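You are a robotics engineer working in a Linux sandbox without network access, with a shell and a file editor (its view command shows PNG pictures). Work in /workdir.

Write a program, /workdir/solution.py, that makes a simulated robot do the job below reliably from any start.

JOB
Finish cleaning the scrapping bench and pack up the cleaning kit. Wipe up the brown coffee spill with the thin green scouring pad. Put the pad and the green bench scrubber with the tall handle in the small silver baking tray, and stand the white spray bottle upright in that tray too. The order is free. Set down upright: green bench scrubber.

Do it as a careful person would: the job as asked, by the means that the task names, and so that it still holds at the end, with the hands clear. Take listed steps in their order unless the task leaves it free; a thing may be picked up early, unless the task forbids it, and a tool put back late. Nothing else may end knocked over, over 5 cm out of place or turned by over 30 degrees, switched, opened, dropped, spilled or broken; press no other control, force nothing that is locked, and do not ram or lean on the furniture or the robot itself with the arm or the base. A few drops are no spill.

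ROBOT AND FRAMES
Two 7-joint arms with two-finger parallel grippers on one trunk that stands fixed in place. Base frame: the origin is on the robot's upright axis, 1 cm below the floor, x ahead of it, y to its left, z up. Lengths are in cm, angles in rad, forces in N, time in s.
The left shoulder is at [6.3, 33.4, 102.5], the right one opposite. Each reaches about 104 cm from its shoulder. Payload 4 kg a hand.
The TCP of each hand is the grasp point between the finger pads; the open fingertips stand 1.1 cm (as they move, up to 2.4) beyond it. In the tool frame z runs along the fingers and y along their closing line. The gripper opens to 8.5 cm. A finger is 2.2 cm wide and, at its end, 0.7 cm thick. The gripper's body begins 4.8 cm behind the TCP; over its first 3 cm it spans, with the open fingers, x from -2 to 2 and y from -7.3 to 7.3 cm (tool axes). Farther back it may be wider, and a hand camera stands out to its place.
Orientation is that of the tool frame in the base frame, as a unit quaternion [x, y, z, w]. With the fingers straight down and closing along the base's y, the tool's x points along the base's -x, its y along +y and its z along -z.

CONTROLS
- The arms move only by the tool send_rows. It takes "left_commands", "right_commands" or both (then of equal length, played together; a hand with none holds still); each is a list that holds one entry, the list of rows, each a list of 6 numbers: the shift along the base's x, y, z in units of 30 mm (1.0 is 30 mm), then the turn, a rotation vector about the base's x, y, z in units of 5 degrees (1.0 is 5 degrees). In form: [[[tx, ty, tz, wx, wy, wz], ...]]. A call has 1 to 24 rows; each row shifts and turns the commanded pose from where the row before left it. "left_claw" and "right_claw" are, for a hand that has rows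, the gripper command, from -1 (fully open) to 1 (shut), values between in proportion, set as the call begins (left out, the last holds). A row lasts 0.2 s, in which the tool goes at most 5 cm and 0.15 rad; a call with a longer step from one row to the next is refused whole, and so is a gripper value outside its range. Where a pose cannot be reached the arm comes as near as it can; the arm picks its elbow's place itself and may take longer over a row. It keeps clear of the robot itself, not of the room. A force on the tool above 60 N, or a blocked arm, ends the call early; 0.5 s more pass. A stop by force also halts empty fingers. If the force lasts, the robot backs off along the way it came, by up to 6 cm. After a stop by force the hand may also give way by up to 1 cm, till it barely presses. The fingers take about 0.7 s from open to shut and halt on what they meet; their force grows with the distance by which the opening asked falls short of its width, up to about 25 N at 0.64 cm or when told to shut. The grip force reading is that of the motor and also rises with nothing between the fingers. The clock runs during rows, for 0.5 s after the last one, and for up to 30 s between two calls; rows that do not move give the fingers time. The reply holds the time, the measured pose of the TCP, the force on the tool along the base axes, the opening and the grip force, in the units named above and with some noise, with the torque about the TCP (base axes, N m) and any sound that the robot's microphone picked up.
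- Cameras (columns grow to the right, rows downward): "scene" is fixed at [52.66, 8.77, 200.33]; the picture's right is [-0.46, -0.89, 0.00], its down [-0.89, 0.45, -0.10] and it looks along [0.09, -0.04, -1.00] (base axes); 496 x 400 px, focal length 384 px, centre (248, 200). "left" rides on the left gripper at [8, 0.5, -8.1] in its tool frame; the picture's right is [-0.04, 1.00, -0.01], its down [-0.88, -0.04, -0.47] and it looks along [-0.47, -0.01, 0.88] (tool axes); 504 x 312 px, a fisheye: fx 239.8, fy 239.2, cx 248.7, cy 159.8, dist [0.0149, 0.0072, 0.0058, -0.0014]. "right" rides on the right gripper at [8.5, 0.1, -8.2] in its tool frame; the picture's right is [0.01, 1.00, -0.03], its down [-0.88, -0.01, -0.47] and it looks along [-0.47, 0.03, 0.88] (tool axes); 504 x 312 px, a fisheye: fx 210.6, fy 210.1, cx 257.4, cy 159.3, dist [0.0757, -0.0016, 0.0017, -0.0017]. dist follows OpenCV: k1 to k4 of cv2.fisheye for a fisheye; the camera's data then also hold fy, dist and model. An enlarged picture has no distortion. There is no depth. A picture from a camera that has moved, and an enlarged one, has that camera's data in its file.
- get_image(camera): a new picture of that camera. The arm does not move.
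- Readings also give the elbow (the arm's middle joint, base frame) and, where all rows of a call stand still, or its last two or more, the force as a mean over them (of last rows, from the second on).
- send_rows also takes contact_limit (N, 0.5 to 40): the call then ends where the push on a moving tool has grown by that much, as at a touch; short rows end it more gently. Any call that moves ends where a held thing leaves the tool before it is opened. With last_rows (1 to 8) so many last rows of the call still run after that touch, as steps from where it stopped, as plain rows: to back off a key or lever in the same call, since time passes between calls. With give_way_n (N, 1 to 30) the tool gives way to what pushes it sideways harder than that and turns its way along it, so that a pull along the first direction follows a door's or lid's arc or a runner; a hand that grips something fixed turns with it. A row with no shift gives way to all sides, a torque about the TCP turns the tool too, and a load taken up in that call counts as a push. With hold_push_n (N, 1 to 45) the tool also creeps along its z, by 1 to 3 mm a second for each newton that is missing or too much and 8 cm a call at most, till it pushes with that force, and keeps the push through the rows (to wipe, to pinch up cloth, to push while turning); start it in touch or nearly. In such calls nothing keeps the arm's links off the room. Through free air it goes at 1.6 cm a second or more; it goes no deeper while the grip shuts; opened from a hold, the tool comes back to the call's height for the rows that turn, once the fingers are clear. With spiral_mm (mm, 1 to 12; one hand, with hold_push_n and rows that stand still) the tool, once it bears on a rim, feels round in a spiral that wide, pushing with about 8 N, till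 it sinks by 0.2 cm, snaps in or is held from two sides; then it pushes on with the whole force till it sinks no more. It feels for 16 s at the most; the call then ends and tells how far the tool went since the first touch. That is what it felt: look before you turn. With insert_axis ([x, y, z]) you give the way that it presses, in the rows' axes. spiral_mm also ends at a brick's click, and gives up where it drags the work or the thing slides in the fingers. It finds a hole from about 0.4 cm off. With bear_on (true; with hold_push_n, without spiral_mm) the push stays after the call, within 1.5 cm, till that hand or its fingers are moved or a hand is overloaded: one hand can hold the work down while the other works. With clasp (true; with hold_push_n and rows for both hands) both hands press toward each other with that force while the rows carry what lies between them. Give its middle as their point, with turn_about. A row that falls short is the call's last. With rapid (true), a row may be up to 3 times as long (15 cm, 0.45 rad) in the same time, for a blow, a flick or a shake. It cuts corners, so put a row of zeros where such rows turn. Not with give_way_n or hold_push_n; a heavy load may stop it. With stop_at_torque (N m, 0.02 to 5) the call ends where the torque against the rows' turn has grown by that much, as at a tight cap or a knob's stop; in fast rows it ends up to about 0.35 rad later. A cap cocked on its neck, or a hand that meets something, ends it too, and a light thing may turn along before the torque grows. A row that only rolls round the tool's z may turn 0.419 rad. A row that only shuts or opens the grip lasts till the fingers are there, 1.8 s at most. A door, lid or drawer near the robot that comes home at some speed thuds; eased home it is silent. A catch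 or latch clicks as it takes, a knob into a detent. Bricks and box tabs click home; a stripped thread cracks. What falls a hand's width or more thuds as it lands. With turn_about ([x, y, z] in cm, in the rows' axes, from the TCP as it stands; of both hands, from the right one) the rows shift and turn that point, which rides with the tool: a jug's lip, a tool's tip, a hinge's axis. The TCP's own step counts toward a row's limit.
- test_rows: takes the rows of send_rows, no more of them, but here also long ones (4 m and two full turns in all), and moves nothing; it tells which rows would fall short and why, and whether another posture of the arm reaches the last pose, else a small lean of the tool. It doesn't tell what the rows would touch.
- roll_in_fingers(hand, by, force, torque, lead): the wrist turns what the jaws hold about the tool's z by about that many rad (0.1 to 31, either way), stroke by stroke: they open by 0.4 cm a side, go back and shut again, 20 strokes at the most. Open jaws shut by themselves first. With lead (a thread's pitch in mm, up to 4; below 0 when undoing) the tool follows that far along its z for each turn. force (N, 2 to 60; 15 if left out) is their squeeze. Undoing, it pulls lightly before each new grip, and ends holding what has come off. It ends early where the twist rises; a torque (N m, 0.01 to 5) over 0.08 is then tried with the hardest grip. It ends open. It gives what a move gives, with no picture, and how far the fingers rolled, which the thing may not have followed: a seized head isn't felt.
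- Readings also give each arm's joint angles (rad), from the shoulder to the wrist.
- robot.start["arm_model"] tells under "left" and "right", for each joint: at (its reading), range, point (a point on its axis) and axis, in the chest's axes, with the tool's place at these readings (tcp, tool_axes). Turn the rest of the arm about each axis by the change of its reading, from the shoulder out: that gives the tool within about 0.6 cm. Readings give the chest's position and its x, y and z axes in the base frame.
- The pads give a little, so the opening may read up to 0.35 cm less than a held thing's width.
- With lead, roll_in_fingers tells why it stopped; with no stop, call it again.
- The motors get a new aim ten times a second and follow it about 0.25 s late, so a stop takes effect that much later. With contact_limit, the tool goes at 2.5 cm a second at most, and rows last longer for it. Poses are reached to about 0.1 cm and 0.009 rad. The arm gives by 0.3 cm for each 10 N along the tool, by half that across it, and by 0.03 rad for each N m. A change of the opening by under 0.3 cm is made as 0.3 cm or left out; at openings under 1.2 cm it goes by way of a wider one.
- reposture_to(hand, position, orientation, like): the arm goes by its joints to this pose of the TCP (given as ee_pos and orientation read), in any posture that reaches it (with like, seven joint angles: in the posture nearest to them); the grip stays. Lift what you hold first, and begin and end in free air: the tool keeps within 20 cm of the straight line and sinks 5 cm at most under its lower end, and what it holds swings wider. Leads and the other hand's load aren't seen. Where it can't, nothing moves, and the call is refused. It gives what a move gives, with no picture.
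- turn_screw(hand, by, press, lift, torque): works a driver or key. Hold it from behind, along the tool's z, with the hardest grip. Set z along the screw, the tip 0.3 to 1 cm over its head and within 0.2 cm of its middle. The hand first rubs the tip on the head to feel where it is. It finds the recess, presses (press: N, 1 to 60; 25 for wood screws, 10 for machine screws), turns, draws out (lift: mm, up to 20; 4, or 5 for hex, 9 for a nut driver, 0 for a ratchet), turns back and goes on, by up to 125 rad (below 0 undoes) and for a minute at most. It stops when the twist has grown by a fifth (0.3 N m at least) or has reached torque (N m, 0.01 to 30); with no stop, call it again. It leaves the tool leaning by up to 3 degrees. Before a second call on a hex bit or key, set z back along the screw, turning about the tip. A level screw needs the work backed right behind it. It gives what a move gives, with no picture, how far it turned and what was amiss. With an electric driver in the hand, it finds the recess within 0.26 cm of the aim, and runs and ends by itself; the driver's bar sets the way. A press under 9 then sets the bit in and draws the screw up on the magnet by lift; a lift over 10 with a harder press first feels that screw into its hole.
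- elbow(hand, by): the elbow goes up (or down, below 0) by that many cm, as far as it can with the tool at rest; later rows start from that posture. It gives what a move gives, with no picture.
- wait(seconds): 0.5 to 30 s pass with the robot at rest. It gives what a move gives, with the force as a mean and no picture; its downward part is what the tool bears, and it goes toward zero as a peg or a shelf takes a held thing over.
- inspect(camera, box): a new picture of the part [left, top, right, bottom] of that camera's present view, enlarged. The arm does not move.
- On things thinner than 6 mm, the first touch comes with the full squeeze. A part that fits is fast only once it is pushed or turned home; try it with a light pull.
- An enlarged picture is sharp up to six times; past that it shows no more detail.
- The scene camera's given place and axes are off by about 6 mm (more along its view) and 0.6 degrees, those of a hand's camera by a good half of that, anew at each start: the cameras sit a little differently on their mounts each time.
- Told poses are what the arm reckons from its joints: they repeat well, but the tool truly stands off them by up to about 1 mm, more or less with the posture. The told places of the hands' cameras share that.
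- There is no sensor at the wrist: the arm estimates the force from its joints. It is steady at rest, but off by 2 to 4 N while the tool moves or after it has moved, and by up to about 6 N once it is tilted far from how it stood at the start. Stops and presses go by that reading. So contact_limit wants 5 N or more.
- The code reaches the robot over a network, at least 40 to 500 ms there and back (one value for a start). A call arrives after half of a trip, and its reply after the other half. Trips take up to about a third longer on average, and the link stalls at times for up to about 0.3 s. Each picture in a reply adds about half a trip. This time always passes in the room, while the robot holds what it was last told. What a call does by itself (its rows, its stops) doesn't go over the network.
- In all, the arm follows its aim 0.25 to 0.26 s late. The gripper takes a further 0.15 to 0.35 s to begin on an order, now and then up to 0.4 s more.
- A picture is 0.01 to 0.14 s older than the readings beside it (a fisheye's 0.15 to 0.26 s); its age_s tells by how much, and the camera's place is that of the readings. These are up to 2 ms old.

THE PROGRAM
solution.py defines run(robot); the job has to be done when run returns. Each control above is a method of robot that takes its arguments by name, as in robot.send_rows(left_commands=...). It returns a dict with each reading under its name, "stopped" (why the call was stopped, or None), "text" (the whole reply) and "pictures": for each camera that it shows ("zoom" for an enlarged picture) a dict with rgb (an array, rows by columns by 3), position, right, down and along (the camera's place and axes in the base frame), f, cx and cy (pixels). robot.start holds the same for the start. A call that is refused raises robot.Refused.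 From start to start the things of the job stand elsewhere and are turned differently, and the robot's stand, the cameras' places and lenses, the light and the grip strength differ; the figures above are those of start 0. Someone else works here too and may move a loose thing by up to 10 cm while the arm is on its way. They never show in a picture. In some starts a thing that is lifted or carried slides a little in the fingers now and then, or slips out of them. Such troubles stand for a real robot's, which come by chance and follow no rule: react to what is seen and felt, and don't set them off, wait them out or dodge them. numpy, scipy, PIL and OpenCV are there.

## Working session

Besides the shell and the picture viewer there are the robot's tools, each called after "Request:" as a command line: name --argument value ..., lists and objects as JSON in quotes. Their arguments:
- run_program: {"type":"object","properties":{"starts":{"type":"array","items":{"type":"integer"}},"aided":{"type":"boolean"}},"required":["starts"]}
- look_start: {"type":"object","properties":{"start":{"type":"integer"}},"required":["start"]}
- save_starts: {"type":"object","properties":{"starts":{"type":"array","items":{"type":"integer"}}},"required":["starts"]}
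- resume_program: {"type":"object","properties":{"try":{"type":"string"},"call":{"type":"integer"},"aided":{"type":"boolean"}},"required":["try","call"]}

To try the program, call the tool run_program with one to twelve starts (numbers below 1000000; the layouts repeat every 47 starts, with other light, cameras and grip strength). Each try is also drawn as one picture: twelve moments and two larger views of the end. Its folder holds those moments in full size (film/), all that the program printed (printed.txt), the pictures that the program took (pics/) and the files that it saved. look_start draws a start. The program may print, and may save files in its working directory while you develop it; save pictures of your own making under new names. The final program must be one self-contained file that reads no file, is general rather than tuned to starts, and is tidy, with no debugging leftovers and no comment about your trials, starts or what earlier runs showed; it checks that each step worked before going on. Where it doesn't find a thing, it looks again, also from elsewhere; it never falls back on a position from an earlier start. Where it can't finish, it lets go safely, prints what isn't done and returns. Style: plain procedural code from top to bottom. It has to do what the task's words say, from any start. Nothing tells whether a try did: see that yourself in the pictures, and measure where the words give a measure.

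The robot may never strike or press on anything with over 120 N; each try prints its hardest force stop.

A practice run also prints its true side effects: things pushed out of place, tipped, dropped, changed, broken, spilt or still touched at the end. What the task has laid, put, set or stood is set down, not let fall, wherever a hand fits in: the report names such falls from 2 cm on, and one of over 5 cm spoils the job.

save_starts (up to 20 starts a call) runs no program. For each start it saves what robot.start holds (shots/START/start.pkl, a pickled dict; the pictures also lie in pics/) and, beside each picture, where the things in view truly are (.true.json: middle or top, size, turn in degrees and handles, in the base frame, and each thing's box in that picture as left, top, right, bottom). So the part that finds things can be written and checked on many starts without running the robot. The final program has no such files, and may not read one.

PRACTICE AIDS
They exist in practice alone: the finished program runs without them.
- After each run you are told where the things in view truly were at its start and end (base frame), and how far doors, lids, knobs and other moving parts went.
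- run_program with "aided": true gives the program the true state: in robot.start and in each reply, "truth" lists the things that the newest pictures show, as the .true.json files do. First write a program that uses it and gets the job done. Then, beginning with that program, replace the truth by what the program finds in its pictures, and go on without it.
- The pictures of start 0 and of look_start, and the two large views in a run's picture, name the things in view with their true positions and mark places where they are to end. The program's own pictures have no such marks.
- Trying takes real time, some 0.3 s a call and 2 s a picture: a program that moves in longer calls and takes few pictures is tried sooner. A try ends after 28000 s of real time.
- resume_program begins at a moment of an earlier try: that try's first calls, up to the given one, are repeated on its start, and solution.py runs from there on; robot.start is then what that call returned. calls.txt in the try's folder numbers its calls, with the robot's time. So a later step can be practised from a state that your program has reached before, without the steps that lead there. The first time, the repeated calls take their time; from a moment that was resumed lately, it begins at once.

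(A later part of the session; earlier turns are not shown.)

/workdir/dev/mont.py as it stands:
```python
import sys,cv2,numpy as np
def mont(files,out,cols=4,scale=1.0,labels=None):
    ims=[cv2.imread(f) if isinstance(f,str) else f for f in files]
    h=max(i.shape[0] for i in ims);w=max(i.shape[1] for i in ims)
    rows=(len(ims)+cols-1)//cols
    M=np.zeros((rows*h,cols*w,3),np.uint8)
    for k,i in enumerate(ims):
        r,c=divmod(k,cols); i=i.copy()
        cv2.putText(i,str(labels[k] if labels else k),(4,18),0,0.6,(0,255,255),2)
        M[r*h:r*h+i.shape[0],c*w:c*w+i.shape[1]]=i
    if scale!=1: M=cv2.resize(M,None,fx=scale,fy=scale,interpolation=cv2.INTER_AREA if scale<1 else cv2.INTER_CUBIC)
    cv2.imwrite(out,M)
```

```bash
cd /workdir/dev; cat src/62_carry.py
```

```text
# ---------------------------------------------------------------- planning to carry the scrubber and the bottle

def grips_for(name, fallen=False):
    """Tool poses in a thing's frame from which to hold it, and their costs; a fallen thing is held from more sides."""
    if name == "bottle":
        holds = [(angle, *hold[2:]) for hold in (FALLEN_NECK_HOLDS if fallen else NECK_HOLDS)
                 for angle in np.arange(-180, 180, 7.5) if hold[0] <= abs(angle) <= hold[1]]
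        azimuth, height, pitch, short, costs = np.array(holds).T
        grips = backed(frame(height[:, None] * UP, aim(azimuth, pitch)), short[:, None])
    else:
        azimuth, pitch = combinations(np.arange(0, 360, 10), np.arange(-45, 61, 15) if fallen else (8, 20, 35, 50))
        fingers = aim(azimuth, pitch)[:, :, 2]
        closing = np.cross(fingers, HANDLE_AXIS)
        across = length(closing)
        closing /= across[:, None]
        points = HANDLE_TOP - np.interp(across, (0.65, 0.85), (4.0, 6.5))[:, None] * HANDLE_AXIS
        axes = np.stack([np.cross(closing, fingers), closing, fingers], -1)
        grips = backed(frame(points, axes), 1.15 if fallen else 0.2)
        grips, costs = grips[across > 0.65], (((pitch - 20) / 30) ** 2 + 8 * (1 - across))[across > 0.65]
    if fallen:
        return np.concatenate([grips, grips @ frame(rotation=turn("z", 180))]), np.append(costs, costs + 10)
    return grips, costs


def within_strength(arm, name, joints):
    """The tool poses, nearer to the shoulder if need be, at which the arm can lift what it has gripped."""
    tools = chain(arm, joints)[2]
    lacking = np.maximum(1.0 - spare_torque(arm, joints, WEIGHTS[name]), 0)
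    return shifted(tools, 2.4 * lacking[..., None] * heading(bearing(arm["shoulder"] - tools[..., :3, 3])))


def way_out(name, tools):
    """The direction in which a hand leaves a standing thing: backward, but not upward under the bottle's head."""
    back = -tools[..., :3, 2]
    return np.where((name == "bottle") & (back[..., 2:] > 0), heading(bearing(back)), back)


def arrival_costs(world, hand, name, tools, costs):
    """The costs, with those added of holding a thing at these tool poses and of drawing the open hand back."""
    joints, there = stance(world, hand, tools, CLEAR_WIDTH, [name])
    costs = costs + there + unease(spare_torque(world["arms"][hand], joints, WEIGHTS[name]), 2.5)
    chosen, totals = cheapest(costs, 150), np.full(len(tools), 2 * BLOCKED)
    away = shifted(tools[chosen], RETREAT * way_out(name, tools[chosen]))
    totals[chosen] = costs[chosen] + stance(world, hand, away, CLEAR_WIDTH, [name])[1]
    return totals


def carrying_costs(world, hand, name, joints, ways, grips):
    """The joint angles and the cost at each tool pose of each way, with a thing held in that way's grip."""
    trail, costs = along(world, hand, joints, ways, 3.0, [name])
    carried = ways @ np.linalg.inv(grips)[:, None]
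    costs += crowding(world, hand, placed(carried, world["models"][name]["skin"]), 0, [name, "bench", "tray", "pad"])
    return trail, costs + np.clip(4 - offsets_from(world["poses"]["bench"], spot_of(carried))[..., 0], 0, 10)


def plan_way(world, hand, name, joints, grips, costs, places):
    """Of the holds that these joint angles have on a thing, the best one, with its low way to the best place."""
    arm, (poses, place_costs) = world["arms"][hand], places
    hold, place = combinations(np.arange(len(grips)), np.arange(len(poses)))
    starts, ends = chain(arm, joints)[2][hold], poses[place] @ grips[hold]
    costs = costs[hold] + place_costs[place] + np.sqrt(apart(starts, ends))
    chosen = cheapest(arrival_costs(world, hand, name, ends, costs), 16)
    if not len(chosen):
        return None
    chosen, detour = combinations(chosen, np.arange(len(DETOURS)))
    hold, place, starts, ends, costs = (values[chosen] for values in (hold, place, starts, ends, costs))
    upright = on_bench(world, spot_of(starts @ np.linalg.inv(grips[hold])), CARRYING_HEIGHT) @ grips[hold]
    lifted = shifted(upright, (starts - upright)[:, :3, 3] * (1, 1, 0))
    over = at_height(ends, lifted[:, 2:3, 3])
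    aside = DETOURS[detour, :1] * heading(DETOURS[detour, 1])
    stops = shifted(between(lifted, over, 5)[:, [0, 3, 4]], aside[:, None] * [[1], [1], [0]])
    stops = np.concatenate([lifted[:, None], stops], 1)
    ways = np.concatenate([lifted[:, None], between(stops[:, :-1], stops[:, 1:], 10).reshape(-1, 30, 4, 4)], 1)
    trail, way_costs = carrying_costs(world, hand, name, joints[hold], ways, grips[hold])
    way_costs += unease(spare_torque(arm, trail, WEIGHTS[name]) + 0.5, 1.5)
    leaving = shifted(ends[:, None], np.linspace(0, RETREAT * way_out(name, ends), 4, axis=1))
    costs += way_costs[:, 1:].max(1) + 2 * way_costs[:, 1:].mean(1) + DETOURS[detour, 0] / 6
    costs += along(world, hand, trail[:, -1], leaving, CLEAR_WIDTH, [name])[1].max(1)
    best = costs.argmin()
    plan = {"cost": costs[best], "hold": hold[best], "place": poses[place[best]], "stops": stops[best]}
    return plan if plan["cost"] < BLOCKED else None


def best_plan(plans):
    return min(filter(None, plans), key=lambda plan: plan["cost"], default=None)


def approaches(world, hand, name, grips, liking):
    """For each hold on a thing: the joint angles in front of it and at it, and the cost of closing in.

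    After troubles in a row, chance enters the costs so that other holds get their turn.
    """
    tools, width = world["poses"][name] @ grips, CLEAR_WIDTH
    joints, costs = stance(world, hand, backed(tools, STAND_OFF), width)
    trail, entering = along(world, hand, joints, between(backed(tools, STAND_OFF), tools, 4), width, [name])
    costs += liking + entering.max(1) + 3 * np.sqrt(np.abs(joints - joints_now(world, hand)).max(1))
    return joints, trail[:, -1], costs + RANDOM.uniform(0, 15 * max(world["troubles"] - 1, 0), len(costs))


def plan_carry(world, name, places):
    """The hand, hold and way that bring a thing to one of the places best, or None."""
    (grips, liking), plans = grips_for(name), []
    tools = world["poses"][name] @ grips
    for hand in HANDS:
        joints, gripping, costs = approaches(world, hand, name, grips, liking)
        drawn = within_strength(world["arms"][hand], name, gripping)
        trail, drawing = along(world, hand, gripping, between(tools, drawn, 2), 3.0, [name])
        distance = length((drawn - tools)[:, :3, 3])
        drawing = drawing.max(1) + foot_crowding(world, name, spot_of(drawn @ np.linalg.inv(grips)), 3.0)
        costs += distance + (distance > 0.5) * drawing
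        chosen = cheapest(costs, 50)
        if len(chosen) and len(places[0]):
            plan = plan_way(world, hand, name, trail[chosen, -1], grips[chosen], costs[chosen], places)
            best = plan and chosen[plan["hold"]]
            plans.append(plan and {**plan, "name": name, "hand": hand, "joints": joints[best], "grip": grips[best]})
    return best_plan(plans)


def supposing(world, name, pose):
    return {**world, "poses": {**world["poses"], name: pose}}


def stopovers(world, name, goals):
    """Free poses on the bench from which a hand can take a thing on to one of the goals, and their costs."""
    (poses, costs), (grips, liking) = bench_places(world, name), grips_for(name)
    onward = np.full(len(poses), BLOCKED)
    for hand in HANDS:
        arriving = arrival_costs(world, hand, name, (goals[0][:, None] @ grips).reshape(-1, 4, 4),
                                 (goals[1][:, None] + liking).ravel()).reshape(-1, len(grips)).min(0, initial=BLOCKED)
        for grip in cheapest(arriving, 8):
            onward = np.minimum(onward, arrival_costs(world, hand, name, poses @ grips[grip], arriving[grip]))
    return poses, costs + onward


def plan_packing(world, name, goals):
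    """The best way to carry a thing to one of the goals, if need be with a stop for taking a new hold; or None."""
    plan = plan_carry(world, name, goals)
    if plan:
        return {**plan, "places": tray_places, "goal": plan["place"]}
    poses, costs = stopovers(world, name, goals)
    for _ in range(3):
        plan = plan_carry(world, name, (poses, costs))
        if plan is None:
            break
        onward = plan_carry(supposing(world, name, plan["place"]), name, goals)
        if onward:
            return {**plan, "cost": plan["cost"] + onward["cost"], "places": bench_places, "goal": onward["place"]}
        costs = costs + BLOCKED * (apart(poses, plan["place"]) < 12)
    return None


def plan_both(world):
    """The best first carry when both tall things are still to be packed, counting what it leaves for the second."""
    plans = []
    for first, second in (TALL, TALL[::-1]):
        poses, costs = tray_places(world, first)
        for _ in range(4):
            plan = plan_packing(world, first, (poses, costs))
            if plan is None or plans and plan["cost"] + 25 > best_plan(plans)["cost"]:
                break
            costs = costs + BLOCKED * (length((poses - plan["goal"])[:, :3, 3]) < 4)
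            later = supposing(world, first, plan["goal"])
            rest = plan_packing(later, second, tray_places(later, second))
            plans.append({**plan, "cost": plan["cost"] + (rest["cost"] if rest else BLOCKED)})
    return best_plan(plans)


def low_path(world, name, goal, count):
    """Poses that lead a thing to a goal while its lowest point stays down."""
    pose, skin = world["poses"][name], world["models"][name]["skin"]
    poses, floor = between(pose, goal, count), placed(pose, skin)[:, 2].min() + 0.6
    return shifted(poses, (floor - placed(poses, skin)[..., 2].min(-1))[..., None] * UP)


def raising_goals(world, name, shoulder):
    """Poses to which a fallen thing can be brought, upright or else only nearer to a shoulder, and their costs."""
    pose, skin = world["poses"][name], world["models"][name]["skin"]
    swing, drawn = combinations(np.arange(-150, 151, 30), (0, 6, 12, 20, 28))
    shift = drawn[:, None] * heading(bearing(shoulder - pose[:3, 3]))
    neck = frame(placed(pose, [15 * UP])[0])
    upright = on_bench(world, spot_of(pose) + shift + swing[:, None] * UP)
    lying = neck @ frame(shift, turn("z", swing[:, None] / 3)) @ np.linalg.inv(neck) @ pose
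    goals = np.concatenate([upright, lying[drawn > 0]])
    costs = np.append(np.abs(swing) / 20 + drawn / 2, (150 + np.abs(swing) / 10 - 2 * drawn)[drawn > 0])
    swept = placed(low_path(world, name, goals, 8), skin)
    brushing = unease(box_gaps(world, "tray", swept).min((0, 3)) - 1.0, 5.0)
    crossing = np.array([over_tray(world, goal) != over_tray(world, pose) for goal in goals])
    brushing = worsening(brushing).max(1) + 3 * brushing[:, -1] + BLOCKED * crossing
    depth = offsets_from(world["poses"]["bench"], swept[:, -1].mean(1))[:, 0]
    return goals, costs + (np.append(drawn, drawn[drawn > 0]) > 0) * (brushing + unease(depth - 8, 8))


def plan_raising(world, name):
    """The hand, hold and goal with which a fallen thing is best stood up again or drawn nearer, or None."""
    (grips, liking), plans = grips_for(name, fallen=True), []
    grazing = supposing(world, "bench", shifted(world["poses"]["bench"], -1.1 * UP))
    for hand, arm in world["arms"].items():
        joints, gripping, costs = approaches(grazing, hand, name, grips, liking)
        goals, goal_costs = raising_goals(world, name, arm["shoulder"])
        hold, goal = combinations(cheapest(costs, 12), cheapest(goal_costs, len(goals)))
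        if len(hold):
            ways = low_path(world, name, goals[goal], 10) @ grips[hold, None]
            trail, way_costs = carrying_costs(grazing, hand, name, gripping[hold], ways, grips[hold])
            lifting = unease(spare_torque(arm, trail[:, -1], WEIGHTS[name]), 2.5) * (goals[goal, 2, 2] > 0.99)
            costs = costs[hold] + goal_costs[goal] + worsening(way_costs).max(1) + way_costs[:, 3:].max(1) + lifting
            plans += [{"cost": costs[best], "name": name, "hand": hand, "joints": joints[hold[best]],
                       "grip": grips[hold[best]], "place": goals[goal[best]]} for best in cheapest(costs, 1)]
    return best_plan(plans)


def plan_raking(world, name):
    """How two fingertips best press on a fallen thing's body and draw it into the open, or None."""
    pose, plans = world["poses"][name], []
    points, (belly, neck) = placed(pose, world["models"][name]["points"]), placed(pose, [BELLIES[name] * UP, 18 * UP])
    top = points[np.argmax(points[:, 2] - length((points - belly)[:, :2]) ** 2)]
    direction, distance = combinations(np.arange(0, 360, 30), (7, 14))
    shifts = np.linspace(0, distance[:, None] * heading(direction), 5, axis=1)
    swept = points + shifts[:, :, None]
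    depths = offsets_from(world["poses"]["bench"], swept)[..., 0]
    gaps = [box_gaps(world, other, swept).min((0, 3)) for other in ("tray", *TALL) if other != name]
    tight = sum(unease(gap, 12.0) for gap in (*gaps, depths.min(-1), BENCH_DEPTH - depths.max(-1)))
    azimuth, pitch = combinations(np.arange(0, 360, 20), (30, 45, 60, 75))
    tools = frame(top, aim(azimuth, pitch)) @ frame((1.1, 0, -fingertip(RAKING_WIDTH)))
    for hand, arm in world["arms"].items():
        joints, costs = stance(world, hand, shifted(tools, HOVER * UP), RAKING_WIDTH)
        hold, way = combinations(cheapest(costs + (75 - pitch) / 10, 12), np.arange(len(shifts)))
        if len(hold):
            paths = shifted(tools[hold, None], shifts[way])
            far = np.maximum(length(neck + shifts[way, -1] - arm["shoulder"]) - 72, 0)
            costs = costs[hold] + (75 - pitch[hold]) / 10 + far + (worsening(tight).max(1) + tight[:, -1])[way]
            costs += along(world, hand, joints[hold], paths, RAKING_WIDTH, [name])[1].max(1)
            plans += [{"cost": costs[best], "hand": hand, "joints": joints[hold[best]], "path": paths[best]}
                      for best in cheapest(costs, 1)]
    return best_plan(plans)


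# ---------------------------------------------------------------- carrying the scrubber and the bottle

def holding(world):
    load = world["load"]
    return bool(load) and opening(world, load["hand"]) > HELD_WIDTHS[load["name"]][0]


def shut_on(robot, world, hand, name, pose):
    """Shut the jaws on a thing at this pose; tells whether they hold it."""
    least, most = HELD_WIDTHS[name]
    if least < set_jaws(robot, world, hand, 0.0) < most:
        world["load"] = {"hand": hand, "name": name, "grip": np.linalg.inv(pose) @ tool_now(world, hand)}
    return bool(world["load"])


def touch_down(robot, world, hand, tool, force):
    """Lower the hand to about this pose, till it bears on something; gives how far above the pose that is."""
    move(robot, world, hand, shifted(tool, 1.3 * UP), step=0.7)
    for _ in range(2):
        move(robot, world, hand, shifted(tool, -1.0 * UP), step=0.25, contact_limit=force)
        above = (tool_now(world, hand) - tool)[2, 3]
        if above < 0.5:
            break
    return above


def draw_back(robot, world, hand, name, way):
    """Draw the open hand back this way and tell whether the thing stays; if it comes along, it is put back."""
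    start, pose = tool_now(world, hand), world["poses"][name]
    for distance in (3.5, RETREAT):
        move(robot, world, hand, shifted(start, distance * way), step=distance / 7)
        views = take_views(robot, world, ("scene", hand))
        accept(world, name, fit_freely(world, name, [pose, shifted(pose, distance * way)], views), 0.3)
        if (world["poses"][name] @ np.linalg.inv(pose) @ start - start)[:3, 3] @ way > distance / 2:
            move(robot, world, hand, start, step=0.7)
            world["poses"][name] = pose
            return False
    return True


def let_go(robot, world):
    """Leave a held thing where it rests.

    Wide jaws can hook the bottle's trigger and a rising hand its head, so the jaws open little and leave level.
    """
    load, world["load"] = world["load"], {}
    hand, name = load["hand"], load["name"]
    tool, width = tool_now(world, hand), opening(world, hand)
    world["poses"][name] = tool @ np.linalg.inv(load["grip"])
    under_head = name == "bottle" and lean(world["poses"][name]) < 45 and load["grip"][2, 3] < 27.5
    way = way_out(name, tool) if under_head else -tool[:3, 2]
    sinking = np.clip(load["grip"][2, 3] - 19.4, 0, 1.2)
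    for wider, lower in RELEASES:
        set_jaws(robot, world, hand, min(width + wider, OPEN))
        move(robot, world, hand, shifted(tool, -(sinking + lower) * under_head * UP), step=0.5)
        if draw_back(robot, world, hand, name, way):
            return
    move(robot, world, hand, shifted(tool, RETREAT * way), step=0.5)
    raise RuntimeError(f"the {name} clings to the fingers")


def at_fingers(world):
    """Whether the load is the bottle, and that more or less upright within touch of the fingers."""
    name, tool = world["load"]["name"], tool_now(world, world["load"]["hand"])
    return name == "bottle" and lean(world["poses"][name]) < 45 and box_gaps(world, name, tool[:3, 3]).min() < 3.5


def set_upright(robot, world):
    """Let a bottle that hangs or leans at the fingertips down on its foot; if it does not swing, the hand turns."""
    load, hand, name = world["load"], world["load"]["hand"], world["load"]["name"]
    first = world["poses"][name]
    for _ in range(3):
        pose, tool = world["poses"][name], tool_now(world, hand)
        stiff = length((pose - first)[:2, 3]) > 2.5 and lean(pose) > lean(first) / 2
        spot = spot_of(first if stiff else pose)
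        upright = on_bench(world, spot, TRAY_FLOOR * over_tray(world, on_bench(world, spot)))
        righted = upright @ np.linalg.inv(pose) @ tool
        if not at_fingers(world) or length((righted - tool)[:3, 3]) < 0.8 and lean(pose) < LEVEL:
            return
        sinking = max(clearance(world, name, pose) - clearance(world, name, upright), 0)
        for goal in (shifted(tool, -sinking * UP), righted if stiff else frame(righted[:3, 3], tool[:3, :3])):
            move(robot, world, hand, goal, step=0.4, contact_limit=15)
        load["grip"] = np.linalg.inv(upright) @ tool_now(world, hand)
        look(robot, world, name)


def favouring(world, plan):
    """The places that a plan chose from, as they are now, with a liking for the one it chose."""
    poses, costs = plan["places"](world, plan["name"])
    return poses, costs + np.minimum(3 * apart(poses, plan["place"]), 50)


def take_hold(robot, world, plan):
    """Close in on a thing in steps, with a look after each since it may have been moved, and grip it."""
    name, hand = plan["name"], plan["hand"]
    lift_fingers(robot, world)
    set_jaws(robot, world, hand, CLEAR_WIDTH)
    reach_out(robot, world, hand, plan["joints"])
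    stand_off = tool_now(world, hand)
    require(look(robot, world, name, FEET), f"the {name} is out of sight")
    require(apart(backed(world["poses"][name] @ plan["grip"], STAND_OFF), stand_off) < 2.5, f"the {name} has moved")
    for distance, tolerance in ((5.0, 2.0), (0.0, 1.3)):
        move(robot, world, hand, backed(world["poses"][name] @ plan["grip"], distance), step=1.0, contact_limit=12)
        if not (look(robot, world, name, cameras=("scene", hand))
                and apart(backed(world["poses"][name] @ plan["grip"], distance), tool_now(world, hand)) < tolerance):
            move(robot, world, hand, stand_off)
            raise RuntimeError(f"the {name} is not where it was")
    if not shut_on(robot, world, hand, name, world["poses"][name]):
        set_jaws(robot, world, hand, CLEAR_WIDTH)
        move(robot, world, hand, stand_off, step=1.0)
        raise RuntimeError(f"the jaws missed the {name}")


def check_hold(robot, world):
    """See how the load sits in the fingers; a bottle that is about to leave them is put down, if there is room."""
    load, name = world["load"], world["load"]["name"]
    require(holding(world), f"the {name} slipped out of the fingers")
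    require(look(robot, world, name, FEET), f"the {name} is out of sight")
    at_tips = at_fingers(world) and length(load["grip"][:2, 3]) > 2.1
    if at_tips and foot_crowding(world, name, spot_of(world["poses"][name]), 1.0) < BLOCKED:
        set_upright(robot, world)
        let_go(robot, world)
        raise RuntimeError("the bottle slid to the fingertips")


def lift(robot, world):
    """Lift the held thing; where it is too heavy at arm's length, it is first drawn nearer."""
    hand, name = world["load"]["hand"], world["load"]["name"]
    arm, height = world["arms"][hand], tool_now(world, hand)[2, 3]
    for _ in range(3):
        drawn = within_strength(arm, name, joints_now(world, hand))
        if apart(drawn, tool_now(world, hand)) > 0.7:
            move(robot, world, hand, shifted(tool_now(world, hand), UP), step=0.5)
            move(robot, world, hand, at_height(drawn, tool_now(world, hand)[2, 3]), step=0.5)
            check_hold(robot, world)
        move(robot, world, hand, at_height(drawn, height + CARRYING_HEIGHT), step=0.7)
        if not holding(world) or tool_now(world, hand)[2, 3] > height + CARRYING_HEIGHT - 1.0:
            return
        arm["torque"] -= 1.0 + max(spare_torque(arm, joints_now(world, hand), WEIGHTS[name]), 0)
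    raise RuntimeError(f"the {hand} arm does not lift the {name}")


def set_down(robot, world, plan):
    """Carry the held thing to its place, seeing every so often that it hangs right, and stand it there."""
    load, hand, name = world["load"], world["load"]["hand"], world["load"]["name"]
    for count in range(14):
        check_hold(robot, world)
        way = plan_way(world, hand, name, joints_now(world, hand)[None], load["grip"][None], np.zeros(1),
                       favouring(world, plan))
        require(way, f"there is no way to carry the {name}")
        tool, stops, over = tool_now(world, hand), way["stops"], way["stops"][-1]
        if apart(over, tool) > 1.5 + count / 6:
            stops = [tool, at_height(tool, max(tool[2, 3], stops[0, 2, 3])), *stops]
            path = np.concatenate(list(map(steps, stops[:-1], stops[1:], (0.7, 0.7, 2.0, 2.0, 2.0))))
            follow(robot, world, hand, np.array_split(path, len(path) // ROWS_BETWEEN_LOOKS + 1)[0])
            continue
        move(robot, world, hand, over, step=0.7)
        above = touch_down(robot, world, hand, way["place"] @ load["grip"], 5)
        require(holding(world), f"the {name} slipped out of the fingers")
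        if above < 0.7 or look(robot, world, name) and stands(world, name):
            let_go(robot, world)
            return
        move(robot, world, hand, over, step=0.7)
    raise RuntimeError(f"the {name} does not come down on its place")


def carry(robot, world, plan):
    take_hold(robot, world, plan)
    lift(robot, world)
    set_down(robot, world, plan)


def set_aside(robot, world, names):
    """Carry the first of these things that a hand can take to a free place on the bench."""
    plan = next(filter(None, (plan_carry(world, name, bench_places(world, name)) for name in names)), None)
    require(plan, f"no hand can take the {names[0]}")
    carry(robot, world, {**plan, "places": bench_places})


def rake(robot, world, name, plan):
    """Draw a fallen thing into the open under the fingertips."""
    hand, path, before = plan["hand"], plan["path"], world["poses"][name]
    set_jaws(robot, world, hand, RAKING_WIDTH)
    reach_out(robot, world, hand, plan["joints"])
    require(look(robot, world, name, FEET), f"the {name} is out of sight")
    require(length((world["poses"][name] - before)[:2, 3]) < 2, f"the {name} has moved")
    move(robot, world, hand, shifted(path[0], UP), step=0.7, contact_limit=7)
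    unloaded = world["readings"][hand + "_contact_force"][2]
    for _ in range(14):
        move(robot, world, hand, shifted(tool_now(world, hand), -0.35 * UP))
        if world["readings"][hand + "_contact_force"][2] - unloaded > RAKING_FORCE:
            break
    move(robot, world, hand, at_height(path[-1], tool_now(world, hand)[2, 3]), step=0.4)
    move(robot, world, hand, shifted(tool_now(world, hand), 2 * HOVER * UP), step=1.0)


def get_at(robot, world, name):
    """Where no hand can grip a fallen thing, take the other tall one out of the way or rake the fallen one out."""
    other, plan = TALL[1 - TALL.index(name)], plan_raking(world, name)
    in_the_way = plan is None or plan_raising(supposing(world, other, frame()), name)
    if in_the_way and stands(world, other) and world["troubles"] % 2 == 0:
        set_aside(robot, world, [other])
    else:
        require(plan, f"no hand gets at the fallen {name}")
        rake(robot, world, name, plan)


def stand_up(robot, world, names):
    """Stand one of these fallen things up on the bench, or draw it nearer for that."""
    plan = best_plan([plan_raising(world, name) for name in names])
    if plan is None:
        get_at(robot, world, names[world["troubles"] % len(names)])
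        return
    take_hold(robot, world, plan)
    name, hand, grip = plan["name"], plan["hand"], world["load"]["grip"]
    follow(robot, world, hand, low_path(world, name, plan["place"], 48) @ grip)
    if lean(plan["place"]) < LEVEL:
        set_down(robot, world, {**plan, "places": spare_places})
    else:
        move(robot, world, hand, shifted(tool_now(world, hand), -9 * UP), step=0.4, contact_limit=9)
        let_go(robot, world)


def pack_tall(robot, world, names):
    """Bring one of these things on toward the tray; if the other tall one bars that, it is taken out again."""
    plan = plan_both(world) if len(names) == 2 else plan_packing(world, names[0], tray_places(world, names[0]))
    if plan:
        carry(robot, world, plan)
    else:
        set_aside(robot, world, RANDOM.permutation([name for name in TALL if [name] != names]).tolist())
```

```bash
cd /workdir/dev; cat src/60_places.py src/90_run.py; cat wrap.py; cat f.sh
```

```text
# ---------------------------------------------------------------- where things can stand

def extent(name, spots, direction):
    """How far a foot reaches from its middle along a bearing."""
    return (np.abs(heading(spots[..., 2] - direction)[..., :2]) * FEET[name]).sum(-1)


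def foot_gap(name, spots, other, other_spots):
    directions = [owner[..., 2] + by for owner in (spots, other_spots) for by in (0, 90)]
    return np.max([np.abs(((spots - other_spots) * heading(direction)).sum(-1)) - extent(name, spots, direction)
                   - extent(other, other_spots, direction) for direction in directions], axis=0)


def offsets_from(pose, spots):
    """How far the spots lie along the x and the y of a level pose."""
    return (spots[..., :2] - pose[:2, 3]) @ pose[:2, :2]


def wall_gaps(world, name, spots):
    """The gaps between a foot in the tray and the tray's nearer end and side."""
    tray = world["poses"]["tray"]
    extents = np.stack([extent(name, spots, spot_of(tray)[2] + by) for by in (0, 90)], -1)
    return TRAY_ROOM - np.abs(offsets_from(tray, spots)) - extents


def over_tray(world, pose):
    tray = world["poses"].get("tray")
    return tray is not None and bool(np.all(np.abs(offsets_from(tray, spot_of(pose))) < TRAY_ROOM))


def stands(world, name):
    """Whether a thing rests level on the bench or on the tray's floor."""
    pose = world["poses"][name]
    return lean(pose) < LEVEL and pose[2, 3] < world["setup"][18] + TRAY_FLOOR + 0.5


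def packed(world, name):
    return stands(world, name) and wall_gaps(world, name, spot_of(world["poses"][name])).min() > -0.8


def packing_cost(world, name, spots):
    """How tight these spots in the tray are, with the best places for the things that are still to come."""
    def tightness(thing, at):
        cost = unease(wall_gaps(world, thing, at), 2.5).sum(-1)
        return cost + sum(unease(foot_gap(thing, at, other, spot_of(world["poses"][other])), 2.5) for other in there)

    there = [other for other in PARTS if other != name and over_tray(world, world["poses"][other])]
    coming = [other for other in PARTS if other != name and other not in there]
    choices = combinations(*[np.arange(18)] * len(coming))
    layout = {name: spots[:, None], **{other: along_walls(world, other, [1.2])[choice, 0]
                                       for other, choice in zip(coming, choices)}}
    cost = sum(tightness(thing, at) for thing, at in layout.items())
    cost = cost + sum(unease(foot_gap(one, layout[one], other, layout[other]), 2.5)
                      for one in layout for other in layout if one < other)
    return 2 * cost.min(1)


def along_walls(world, name, margins):
    """Spots in the tray's corners, by its walls and in its middle, lengthwise and crosswise, at each margin."""
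    tray = world["poses"]["tray"]
    end, side, crosswise, end_margin, side_margin = combinations((-1, 0, 1), (-1, 0, 1), (0, 1), margins, margins)
    x = end * (TRAY_ROOM[0] - np.take(FEET[name], crosswise) - end_margin)
    y = side * (TRAY_ROOM[1] - np.take(FEET[name], 1 - crosswise) - side_margin)
    return spot_of(tray @ frame(np.column_stack([x, y, 0 * x]), turn("z", 90 * crosswise[:, None]))).reshape(18, -1, 3)


def tray_places(world, name):
    """Poses for a thing in the tray, each either way round, and their costs."""
    spots = along_walls(world, name, [0.5, 0.8, 1.2] if name == "pad" else [0.5, 0.8, 1.1, 1.4, 1.8, 2.4])
    costs = packing_cost(world, name, spots.reshape(-1, 3)).reshape(spots.shape[:2])
    chosen = cheapest(costs.min(1), 12)
    spots = spots[chosen, costs.argmin(1)[chosen]]
    return on_bench(world, np.vstack([spots, spots + 180 * UP]), TRAY_FLOOR), np.tile(costs.min(1)[chosen], 2)


def on_edge_grid(world, depths, yaws, step):
    """Poses at these depths behind the bench's edge, all along the stretch of it where the work is."""
    depth, sideways, yaw = combinations(depths, np.arange(*world["stretch"], step), yaws)
    poses = world["poses"]["bench"] @ frame(np.column_stack([depth, sideways, 0 * yaw]), turn("z", yaw[:, None]))
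    return on_bench(world, spot_of(poses))


def foot_crowding(world, name, spots, wanted):
    return sum(unease(foot_gap(name, spots, other, spot_of(world["poses"][other])) - wanted / 6, wanted)
               for other in FEET if other != name)


def bench_places(world, name):
    """Free poses on the bench, off the pad's way and handy for both arms, and their costs."""
    poses = on_edge_grid(world, np.arange(12, 50, 6), np.arange(0, 360, 30), 6)
    spots = spot_of(poses)
    costs = foot_crowding(world, name, spots, 12.0)
    if not packed(world, "pad"):
        pad, bench = spot_of(world["poses"]["pad"]), world["poses"]["bench"]
        via = world["spill"].mean(0) if len(world["spill"]) else pad
        way = dense([pad, via, via - offsets_from(bench, via)[0] * bench[:3, 0]], 3.0)
        costs += unease(length((spots[:, None] - way)[..., :2]).min(1) - 15, 15)
    costs += sum(((length(poses[:, :3, 3] - arm["shoulder"]) - 70) / 12) ** 2 for arm in world["arms"].values())
    chosen = cheapest(costs, 72)
    return poses[chosen], costs[chosen]


def spare_places(world, name):
    """For a held thing that has to go down somewhere: the bench places, the free poses close by, and their costs."""
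    poses, costs = bench_places(world, name)
    spots = spot_of(world["poses"][name]) + np.column_stack(combinations(*[np.arange(-9, 10, 3)] * 2, (-20, 0, 20)))
    depth = offsets_from(world["poses"]["bench"], spots)[:, 0]
    near_costs = 20 + foot_crowding(world, name, spots, 5.0) + unease(depth - 6, 8)
    return np.concatenate([poses, on_bench(world, spots)]), np.append(costs, near_costs)



# ---------------------------------------------------------------- the job

def first_world(start):
    """What is known before anything has been looked for."""
    scene = start["pictures"]["scene"]
    camera, axis = np.array(scene["position"]), np.array(scene["along"])
    middle = camera + axis * (USUAL_BENCH_HEIGHT - camera[2]) / axis[2]
    return {"readings": start, "arms": {hand: read_arm(start, hand) for hand in HANDS},
            "lookouts": {hand: np.array(start[hand + "_joint angles"]) for hand in HANDS},
            "working": "right", "pressing": None, "load": {}, "troubles": 0, "models": build_models(),
            "greys": {}, "setup": np.append(np.zeros(18), USUAL_BENCH_HEIGHT), "doubt": np.diag(SETUP_SPREAD ** 2),
            "scene camera": camera, "middle": middle + 8 * (UP + heading(bearing(middle))),
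            "poses": {"robot": frame()}, "spill": None}


def note_stretch(world):
    """Note the stretch of the bench's edge along which its top is known to be in use for this job."""
    bench = world["poses"]["bench"]
    if "marks" not in world:
        world["marks"] = np.array([spot_of(world["poses"][name]) for name in FEET]
                                  + [world["spill"].mean(0) + side * bench[:3, 1] for side in (-22, 22)])
    sideways = offsets_from(bench, world["marks"])[:, 1]
    world["stretch"] = sideways.min(), sideways.max()


def step_away(robot, world):
    """Take a hand that has lost its load away from it; the bottle may still hang or lean on the fingers."""
    hand, name = world["load"]["hand"], world["load"]["name"]
    world["readings"] = robot.wait(seconds=SETTLING_TIME)
    look(robot, world, name)
    set_upright(robot, world)
    if at_fingers(world):
        let_go(robot, world)
        return
    world["load"], directions = {}, np.vstack([UP, heading(np.arange(0, 360, 45))])
    ways = shifted(tool_now(world, hand), np.arange(1, 9)[:, None] * directions[:, None])
    costs = along(world, hand, np.tile(joints_now(world, hand), (len(ways), 1)), ways, opening(world, hand))[1]
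    follow(robot, world, hand, ways[costs.sum(1).argmin()], contact_limit=12)


def free_hands(robot, world):
    """After a trouble, put down what a hand still holds."""
    load = world["load"]
    load["troubles"] = load.get("troubles", 0) + 1
    if not holding(world):
        step_away(robot, world)
    elif load["troubles"] > 2:
        move(robot, world, load["hand"], shifted(tool_now(world, load["hand"]), -30 * UP), step=0.5, contact_limit=7)
        let_go(robot, world)
    elif load["name"] == "pad":
        lay_pad(robot, world)
    else:
        places = tray_places if load["troubles"] == 1 and packed(world, "pad") else spare_places
        set_down(robot, world, {"name": load["name"], "places": places, "place": world["poses"][load["name"]]})


def left_to_do(world):
    undone = ["spill"] if len(world["spill"]) else []
    return undone + [name for name in ("pad", *TALL) if not packed(world, name)]


def next_step(robot, world, undone):
    fallen = [name for name in TALL if lean(world["poses"][name]) > FALLEN]
    if fallen:
        stand_up(robot, world, fallen)
    elif "spill" in undone:
        wipe_spill(robot, world)
    elif "pad" in undone or not all(len(tray_places(world, name)[0]) for name in undone):
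        pack_pad(robot, world)
    else:
        pack_tall(robot, world, undone)


def run(robot):
    world = first_world(robot.start)
    undone, failed_surveys = ["spill", "pad", *TALL], 0
    for attempt in range(ROUNDS):
        try:
            if world["load"]:
                free_hands(robot, world)
            stand_back(robot, world, LOOKOUT_SIDE if attempt < 2 else None)
            missing = survey(robot, world)
            failed_surveys = failed_surveys + 1 if missing else 0
            require(not missing, "not found: " + ", ".join(missing))
            note_stretch(world)
            undone = left_to_do(world)
            if not undone or attempt >= ROUNDS - 4:
                break
            next_step(robot, world, undone)
            world["troubles"] = 0
        except (RuntimeError, ValueError, robot.Refused) as trouble:
            print("Trouble:", trouble)
            world["troubles"] += 1
            if failed_surveys > 1:
                break
    for name in undone:
        print("Not done:", "the spill is not wiped up" if name == "spill" else f"the {name} is not packed in the tray")
    if not undone:
        print("Done: the spill is wiped up and the kit stands in the tray.")


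# ================================================================ DEV WRAPPER (logging only)
import pickle as _pk, traceback as _tb
_run = run; _LIMIT = 1100
_D = {"truth": {}, "log": [], "shots": [], "world": None, "t": 0.0, "pics": [], "calls": 0}
def _log(*a):
    _D["log"].append("%4d %6.1f " % (_D["calls"], _D["t"]) + " ".join(str(x) for x in a))
def _f(v, p=1): return "[" + " ".join("%.*f" % (p, x) for x in np.ravel(v)) + "]"
def _err(name, pose):
    t = _D["truth"].get(name)
    if not t or "yaw" not in t: return "no truth"
    h = {"pad": 0.45, "tray": 1.0, "scrubber": 10.2, "bottle": 13.5}[name]
    c = placed(pose, [(-0.3 if name == "bottle" else 0, 0, h)])[0]
    return "err %s yaw %.1f lean %.1f/%s" % (_f(c - t["centre"]), wrap(spot_of(pose)[2] - t["yaw"], 180 if name in ("pad", "tray") else 360), lean(pose), t.get("tilt"))
def _inhand(rep):
    w = _D["world"]
    if not w or not w["load"]: return ""
    t, h = _D["truth"].get(w["load"]["name"]), w["load"]["hand"]
    if not t: return ""
    T = tool_now({"readings": rep}, h)
    return "in%s z%.1f tilt%s" % (_f(placed(np.linalg.inv(T), [t["centre"]])[0]), t["centre"][2] - w["setup"][18], t.get("tilt"))
class _R:
    def __init__(s, r): s.r = r; s.start = r.start; s.Refused = r.Refused; s.note(r.start)
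    def note(s, rep):
        for t in rep.get("truth", []) or []:
            n = t["name"].split()[-1]
            if "centre" in t:
                o, w = _D["truth"].get(n), _D["world"]; _D["truth"][n] = t
                if o and w and n in FEET and n != w["load"].get("name") and not (n == "pad" and w["pressing"]) and length(np.subtract(o["centre"], t["centre"])) > 0.35:
                    _log("MOVED", n, _f(np.subtract(t["centre"], o["centre"])), t.get("tilt"))
        _D["t"] = rep.get("t", _D["t"])
    def __getattr__(s, k):
        def f(**kw):
            _D["calls"] += 1
            if _D["t"] > _LIMIT: raise KeyboardInterrupt("time abort")
            try: rep = getattr(s.r, k)(**kw)
            except s.Refused as e:
                _log("REFUSED", k, e, _f(kw.get("like", []), 2), _f(_D.get(kw.get("hand"), []), 2)); raise
            s.note(rep)
            if k in ("get_image", "inspect"):
                for c, p in rep["pictures"].items():
                    _D["pics"].append((kw["camera"], {**p, "rgb": cv2.imencode(".png", p["rgb"])[1]}))
            else:
                h = kw.get("hand") or ("left" if "left_commands" in kw else "right")
                extra = {a: round(b, 2) for a, b in kw.items() if isinstance(b, (int, float))}
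                _log(" ", k[:4], h[0], len(kw.get(h + "_commands", [[]])[0]) or "", _f(rep[h + "_ee_pos"]), "F" + _f(rep[h + "_contact_force"], 0), "w%.2f" % rep[h + "_width"], extra or "", (rep["stopped"] or "")[:60], _inhand(rep))
                _D[h] = rep[h + "_joint angles"]
            return rep
        return f
def _wrap(name, after=None):
    g = globals()[name]
    def f(*a, **kw):
        if after is None: _log(name, *[x if isinstance(x, str) else x.__name__ for x in a if isinstance(x, str) or type(x) is type(_log)])
        out = g(*a, **kw)
        if after: after(out, *a)
        return out
    f.__name__ = name
    globals()[name] = f
def _state(w): return _pk.loads(_pk.dumps({k: ({a: b for a, b in v.items() if a != "pictures"} if k == "readings" else v) for k, v in w.items() if k != "models"}))
def _views(out, robot, w, *a):
    _D["world"] = w
    _D["shots"].append({"world": _state(w), "pics": _D["pics"], "truth": dict(_D["truth"]), "t": _D["t"], "call": _D["calls"]}); _D["pics"] = []
    _log("views #%d" % (len(_D["shots"]) - 1), len(out))
def _fit(out, *a): _D.setdefault("fits", []).append(out)
def _loc(out, w, name, views, *a):
    fits = _D.pop("fits", [])
    m = "m%.2f" % max(fits, key=lambda x: x["evidence"])["match"] if fits else ""
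    _log("   ", name, "OK" if out else "NOT FOUND", m, *([_f(spot_of(w["poses"][name])), _err(name, w["poses"][name])] if name in w["poses"] else []))
def _locl(out, w, views, *a): _loc(out, w, w["load"]["name"], views)
for _n in ("wipe_spill", "pack_pad", "pinch_pad", "lay_pad", "take_hold", "set_down", "press_pad", "drag", "slide_pad", "survey", "let_go", "stand_up", "step_away", "nudge_pad", "set_aside", "set_upright"):
    if _n in globals(): _wrap(_n)
_wrap("take_views", _views); _wrap("fit", _fit); _wrap("locate", _loc); _wrap("locate_fallen", _loc); _wrap("draw_back", lambda out, r, w, h, n, way: _loc(out, w, n, None))
_print = print
def print(*a):
    _log("PRINT", *a); _print("%.0f" % _D["t"], *a)
def run(robot):
    t0 = time.process_time()
    if not robot.start.get('pictures'):
        robot.start['pictures']=robot.get_image(camera='scene')['pictures']; _log('resumed')
    try: _run(_R(robot))
    except BaseException:
        _log(_tb.format_exc()); _print(_tb.format_exc()[-400:] if "Keyb" not in _tb.format_exc() else _tb.format_exc()[-12:])
    finally:
        _print("t %.0f cpu %.0f" % (_D["t"], time.process_time() - t0))
        open("log.txt", "w").write("\n".join(_D["log"]) + "\n"); _pk.dump(_D["shots"], open("shots.pkl", "wb"))
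#!/bin/bash
./lg.sh $1 $2 $3 | grep -v '^  File\|^    [~^a-z]\|^Trace\|^      \|^Keyb' | sed 's/force on the tool change[d]*//; s/{right_claw.*}\|{left_claw.*}/J/' | cut -c1-${4:-112}
```

```bash
cd /workdir; ls | head -80; ls shots | wc -l; ls shots/0 shots/0/pics 2>/dev/null; cat dev/rr.py; cat dev/t26.py; cat dev/t28.py
```

```text
dev
pics
runs
shots
solution.py
start0
37
shots/0:
pics
start.pkl

shots/0/pics:
000_left.json
000_left.png
000_left.true.json
000_right.json
000_right.png
000_right.true.json
000_scene.json
000_scene.png
000_scene.true.json
"""Helpers to replay perception on a run's logged views."""
import pickle,glob,cv2,numpy as np
open('/workdir/dev/sol.py','w').write(''.join(open(f).read() for f in sorted(glob.glob('/workdir/dev/src/*.py'))))
import sol as S
from sol import *
from mont import mont
np.set_printoptions(suppress=True,precision=2,linewidth=200)
MODELS=build_models()
def shots(run): return pickle.load(open(glob.glob(f'/workdir/runs/{run}/shots.pkl')[0],'rb'))
def pics(sh): return [(c,{**p,'rgb':cv2.imdecode(p['rgb'],1)}) for c,p in sh['pics']]
def restore(sh):
    w=pickle.loads(pickle.dumps(sh['world'])); w['models']=MODELS
    return w,[make_view(w,c,p) for c,p in pics(sh)]
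def show(shs,out='/tmp/v.png',h=312):
    rows=[np.hstack([cv2.resize(p['rgb'][:,:,::-1],(int(p['rgb'].shape[1]*h/p['rgb'].shape[0]),h)) for c,p in pics(sh)]) for sh in shs]
    W=max(r.shape[1] for r in rows); cv2.imwrite(out,np.vstack([np.pad(r,((0,0),(0,W-r.shape[1]),(0,0))) for r in rows]))
import util as U
def overlay(w,views,name,pose,colour='white',size=260):
    out=[]
    for v in views:
        eye=eye_of(v,w['setup']); p={**v['lens'],'position':eye[:3,3],'right':eye[:3,0],'down':eye[:3,1],'along':eye[:3,2]}
        pts,nrm,miss,sharp=outline_misses(w,name,pose,v,eye,.4); uv=U.project(p,placed(pose,MODELS[name]['points'])); c=np.clip((uv.min(0)+uv.max(0))/2,0,500); r=min(np.ptp(uv,axis=0).max()*.65,170); k=size/2/r
        M=np.array([[k,0,size/2-k*(c[0]-.5)],[0,k,size/2-k*(c[1]-.5)]]); a=cv2.warpAffine(p['rgb'][:,:,::-1],M,(size,size),flags=cv2.INTER_CUBIC); b=cv2.cvtColor((cv2.warpAffine(v['maps'][colour].astype(np.float32),M,(size,size)).clip(0,1)*255).astype(np.uint8),cv2.COLOR_GRAY2BGR)
        ag=sharp/(1+(miss/.24)**2)
        for q,g in zip(U.project(p,pts) if len(pts) else [],ag): cv2.circle(b,tuple(int(x) for x in (q-c)*k+size/2),1,(0,int(255*g),int(255*(1-g))),-1)
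        cv2.putText(b,'%.2f %d'%(ag.sum()/max(len(ag),1),len(ag)),(3,14),0,.5,(0,255,255)); out+=[a,b]
    return np.hstack(out+[out[0]*0]*(6-len(out)))
def survey_world(i):
    d,s,T=U.survey(i); keep=S.build_model; S.build_model=lambda p:None; w=first_world(s); S.build_model=keep; w['models']=MODELS; w['readings']=d['readings']
    return w,[make_view(w,c,d['pics'][c]) for c in CAMERAS],T
def tpose(T,n):
    T[n].setdefault('foot_top_z',[T[n]['centre'][2]-{'pad':.45,'tray':1,'scrubber':10.3,'bottle':13.5}[n],0]); return U.truepose(T,n)
def perr(T,n,p):
    tp=tpose(T,n); return np.array([*(p-tp)[:2,3],wrap(spot_of(p)[2]-spot_of(tp)[2],180 if n in('pad','tray') else 360)])
def proj(w,v,pts):
    eye=eye_of(v,w['setup']); return U.project({**v['lens'],'position':eye[:3,3],'right':eye[:3,0],'down':eye[:3,1],'along':eye[:3,2]},np.array(pts,float))
def trayshow(w,views,poses,size=330):
    out=[]
    for v in views:
        cs=[proj(w,v,placed(p,[(15,11,1.8),(-15,11,1.8),(-15,-11,1.8),(15,-11,1.8)])) for p in poses]; uv=cs[0]
        c=np.clip((uv.min(0)+uv.max(0))/2,0,500); r=min(np.ptp(uv,axis=0).max()*.6,200); k=size/2/r
        M=np.array([[k,0,size/2-k*(c[0]-.5)],[0,k,size/2-k*(c[1]-.5)]]); a=cv2.warpAffine(v['lens']['rgb'][:,:,::-1],M,(size,size),flags=cv2.INTER_CUBIC)
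        for uv,col in zip(cs,((0,0,255),(255,0,0))):
            for q in uv: cv2.circle(a,tuple(int(x) for x in (q-c)*k+size/2),2,col,-1)
        out.append(a)
    return np.hstack(out+[out[0]*0]*(3-len(out)))
from rr import *
import re
SH=shots('048_start4731')
tiles=[]
for i in (49,52,53,54,55,56):
    for c,p in pics(SH[i]):
        if c=='left': tiles.append(cv2.resize(p['rgb'][:,60:440,::-1],(330,270)))
w=SH[52]['world']; g=w['load']['grip']; print('grip',g[:3,3],bearing(g[:3,2]),np.degrees(np.arcsin(-g[2,2])))
cv2.imwrite('/tmp/v.png',np.vstack([np.hstack(tiles[:3]),np.hstack(tiles[3:])]))
rows=[]
for f in sorted(glob.glob('/workdir/runs/0[2-4]*/log.txt')):
    run=f.split('/')[3]
    if run[:3]<'025': continue
    L=open(f).read().split('\n'); S_=None
    for k,l in enumerate(L):
        if l.endswith('let_go'):
            v=[int(m[1]) for x in L[:k] if (m:=re.search(r'views #(\d+)',x))]
            if not v: continue
            S_=S_ or shots(run); w=S_[v[-1]]['world']
            if w['load'].get('name')!='bottle': continue
            g=w['load']['grip']; seg=[]
            for x in L[k+1:]:
                if ' repo' in x or 'PRINT' in x: break
                seg.append(x)
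            yaw=[m[1] for x in seg if (m:=re.search(r' yaw (\S+)',x))]
            rows.append((abs(round(bearing(g[:3,2]))),run[:3]+'_'+run[9:],round(bearing(g[:3,2])),round(np.degrees(np.arcsin(-g[2,2]))),round(g[2,3],1),round(-g[:2,3]@g[:2,2],1),sum('NOT FOUND' in x for x in seg),yaw[:1]))
import collections
print(collections.Counter((r[0]//20*20) for r in rows))
for r in sorted(rows):
    if r[0]<75 or r[6] or r[7] and abs(float(r[7][0]))>4: print(*r[1:])
import glob,re,collections
C={'bottle':collections.Counter(),'scrubber':collections.Counter()}
for f in sorted(glob.glob('/workdir/runs/0[2-4]*/log.txt')):
    run=f.split('/')[3]
    if run[:3]<'025': continue
    L=open(f).read().split('\n')
    for k,l in enumerate(L):
        m=re.search(r"w([\d.]+) \{'contact_limit': 5\}.* z(\S+) tilt(\d+)",l)
        if m and L[k+1].endswith('let_go'):
            n='bottle' if float(m[2])>12 else 'scrubber'; C[n][int(m[3])]+=1
            if n=='bottle' and int(m[3])>2: print(run,l.split()[0],m[3])
for n in C: print(n,sorted(C[n].items()))
```

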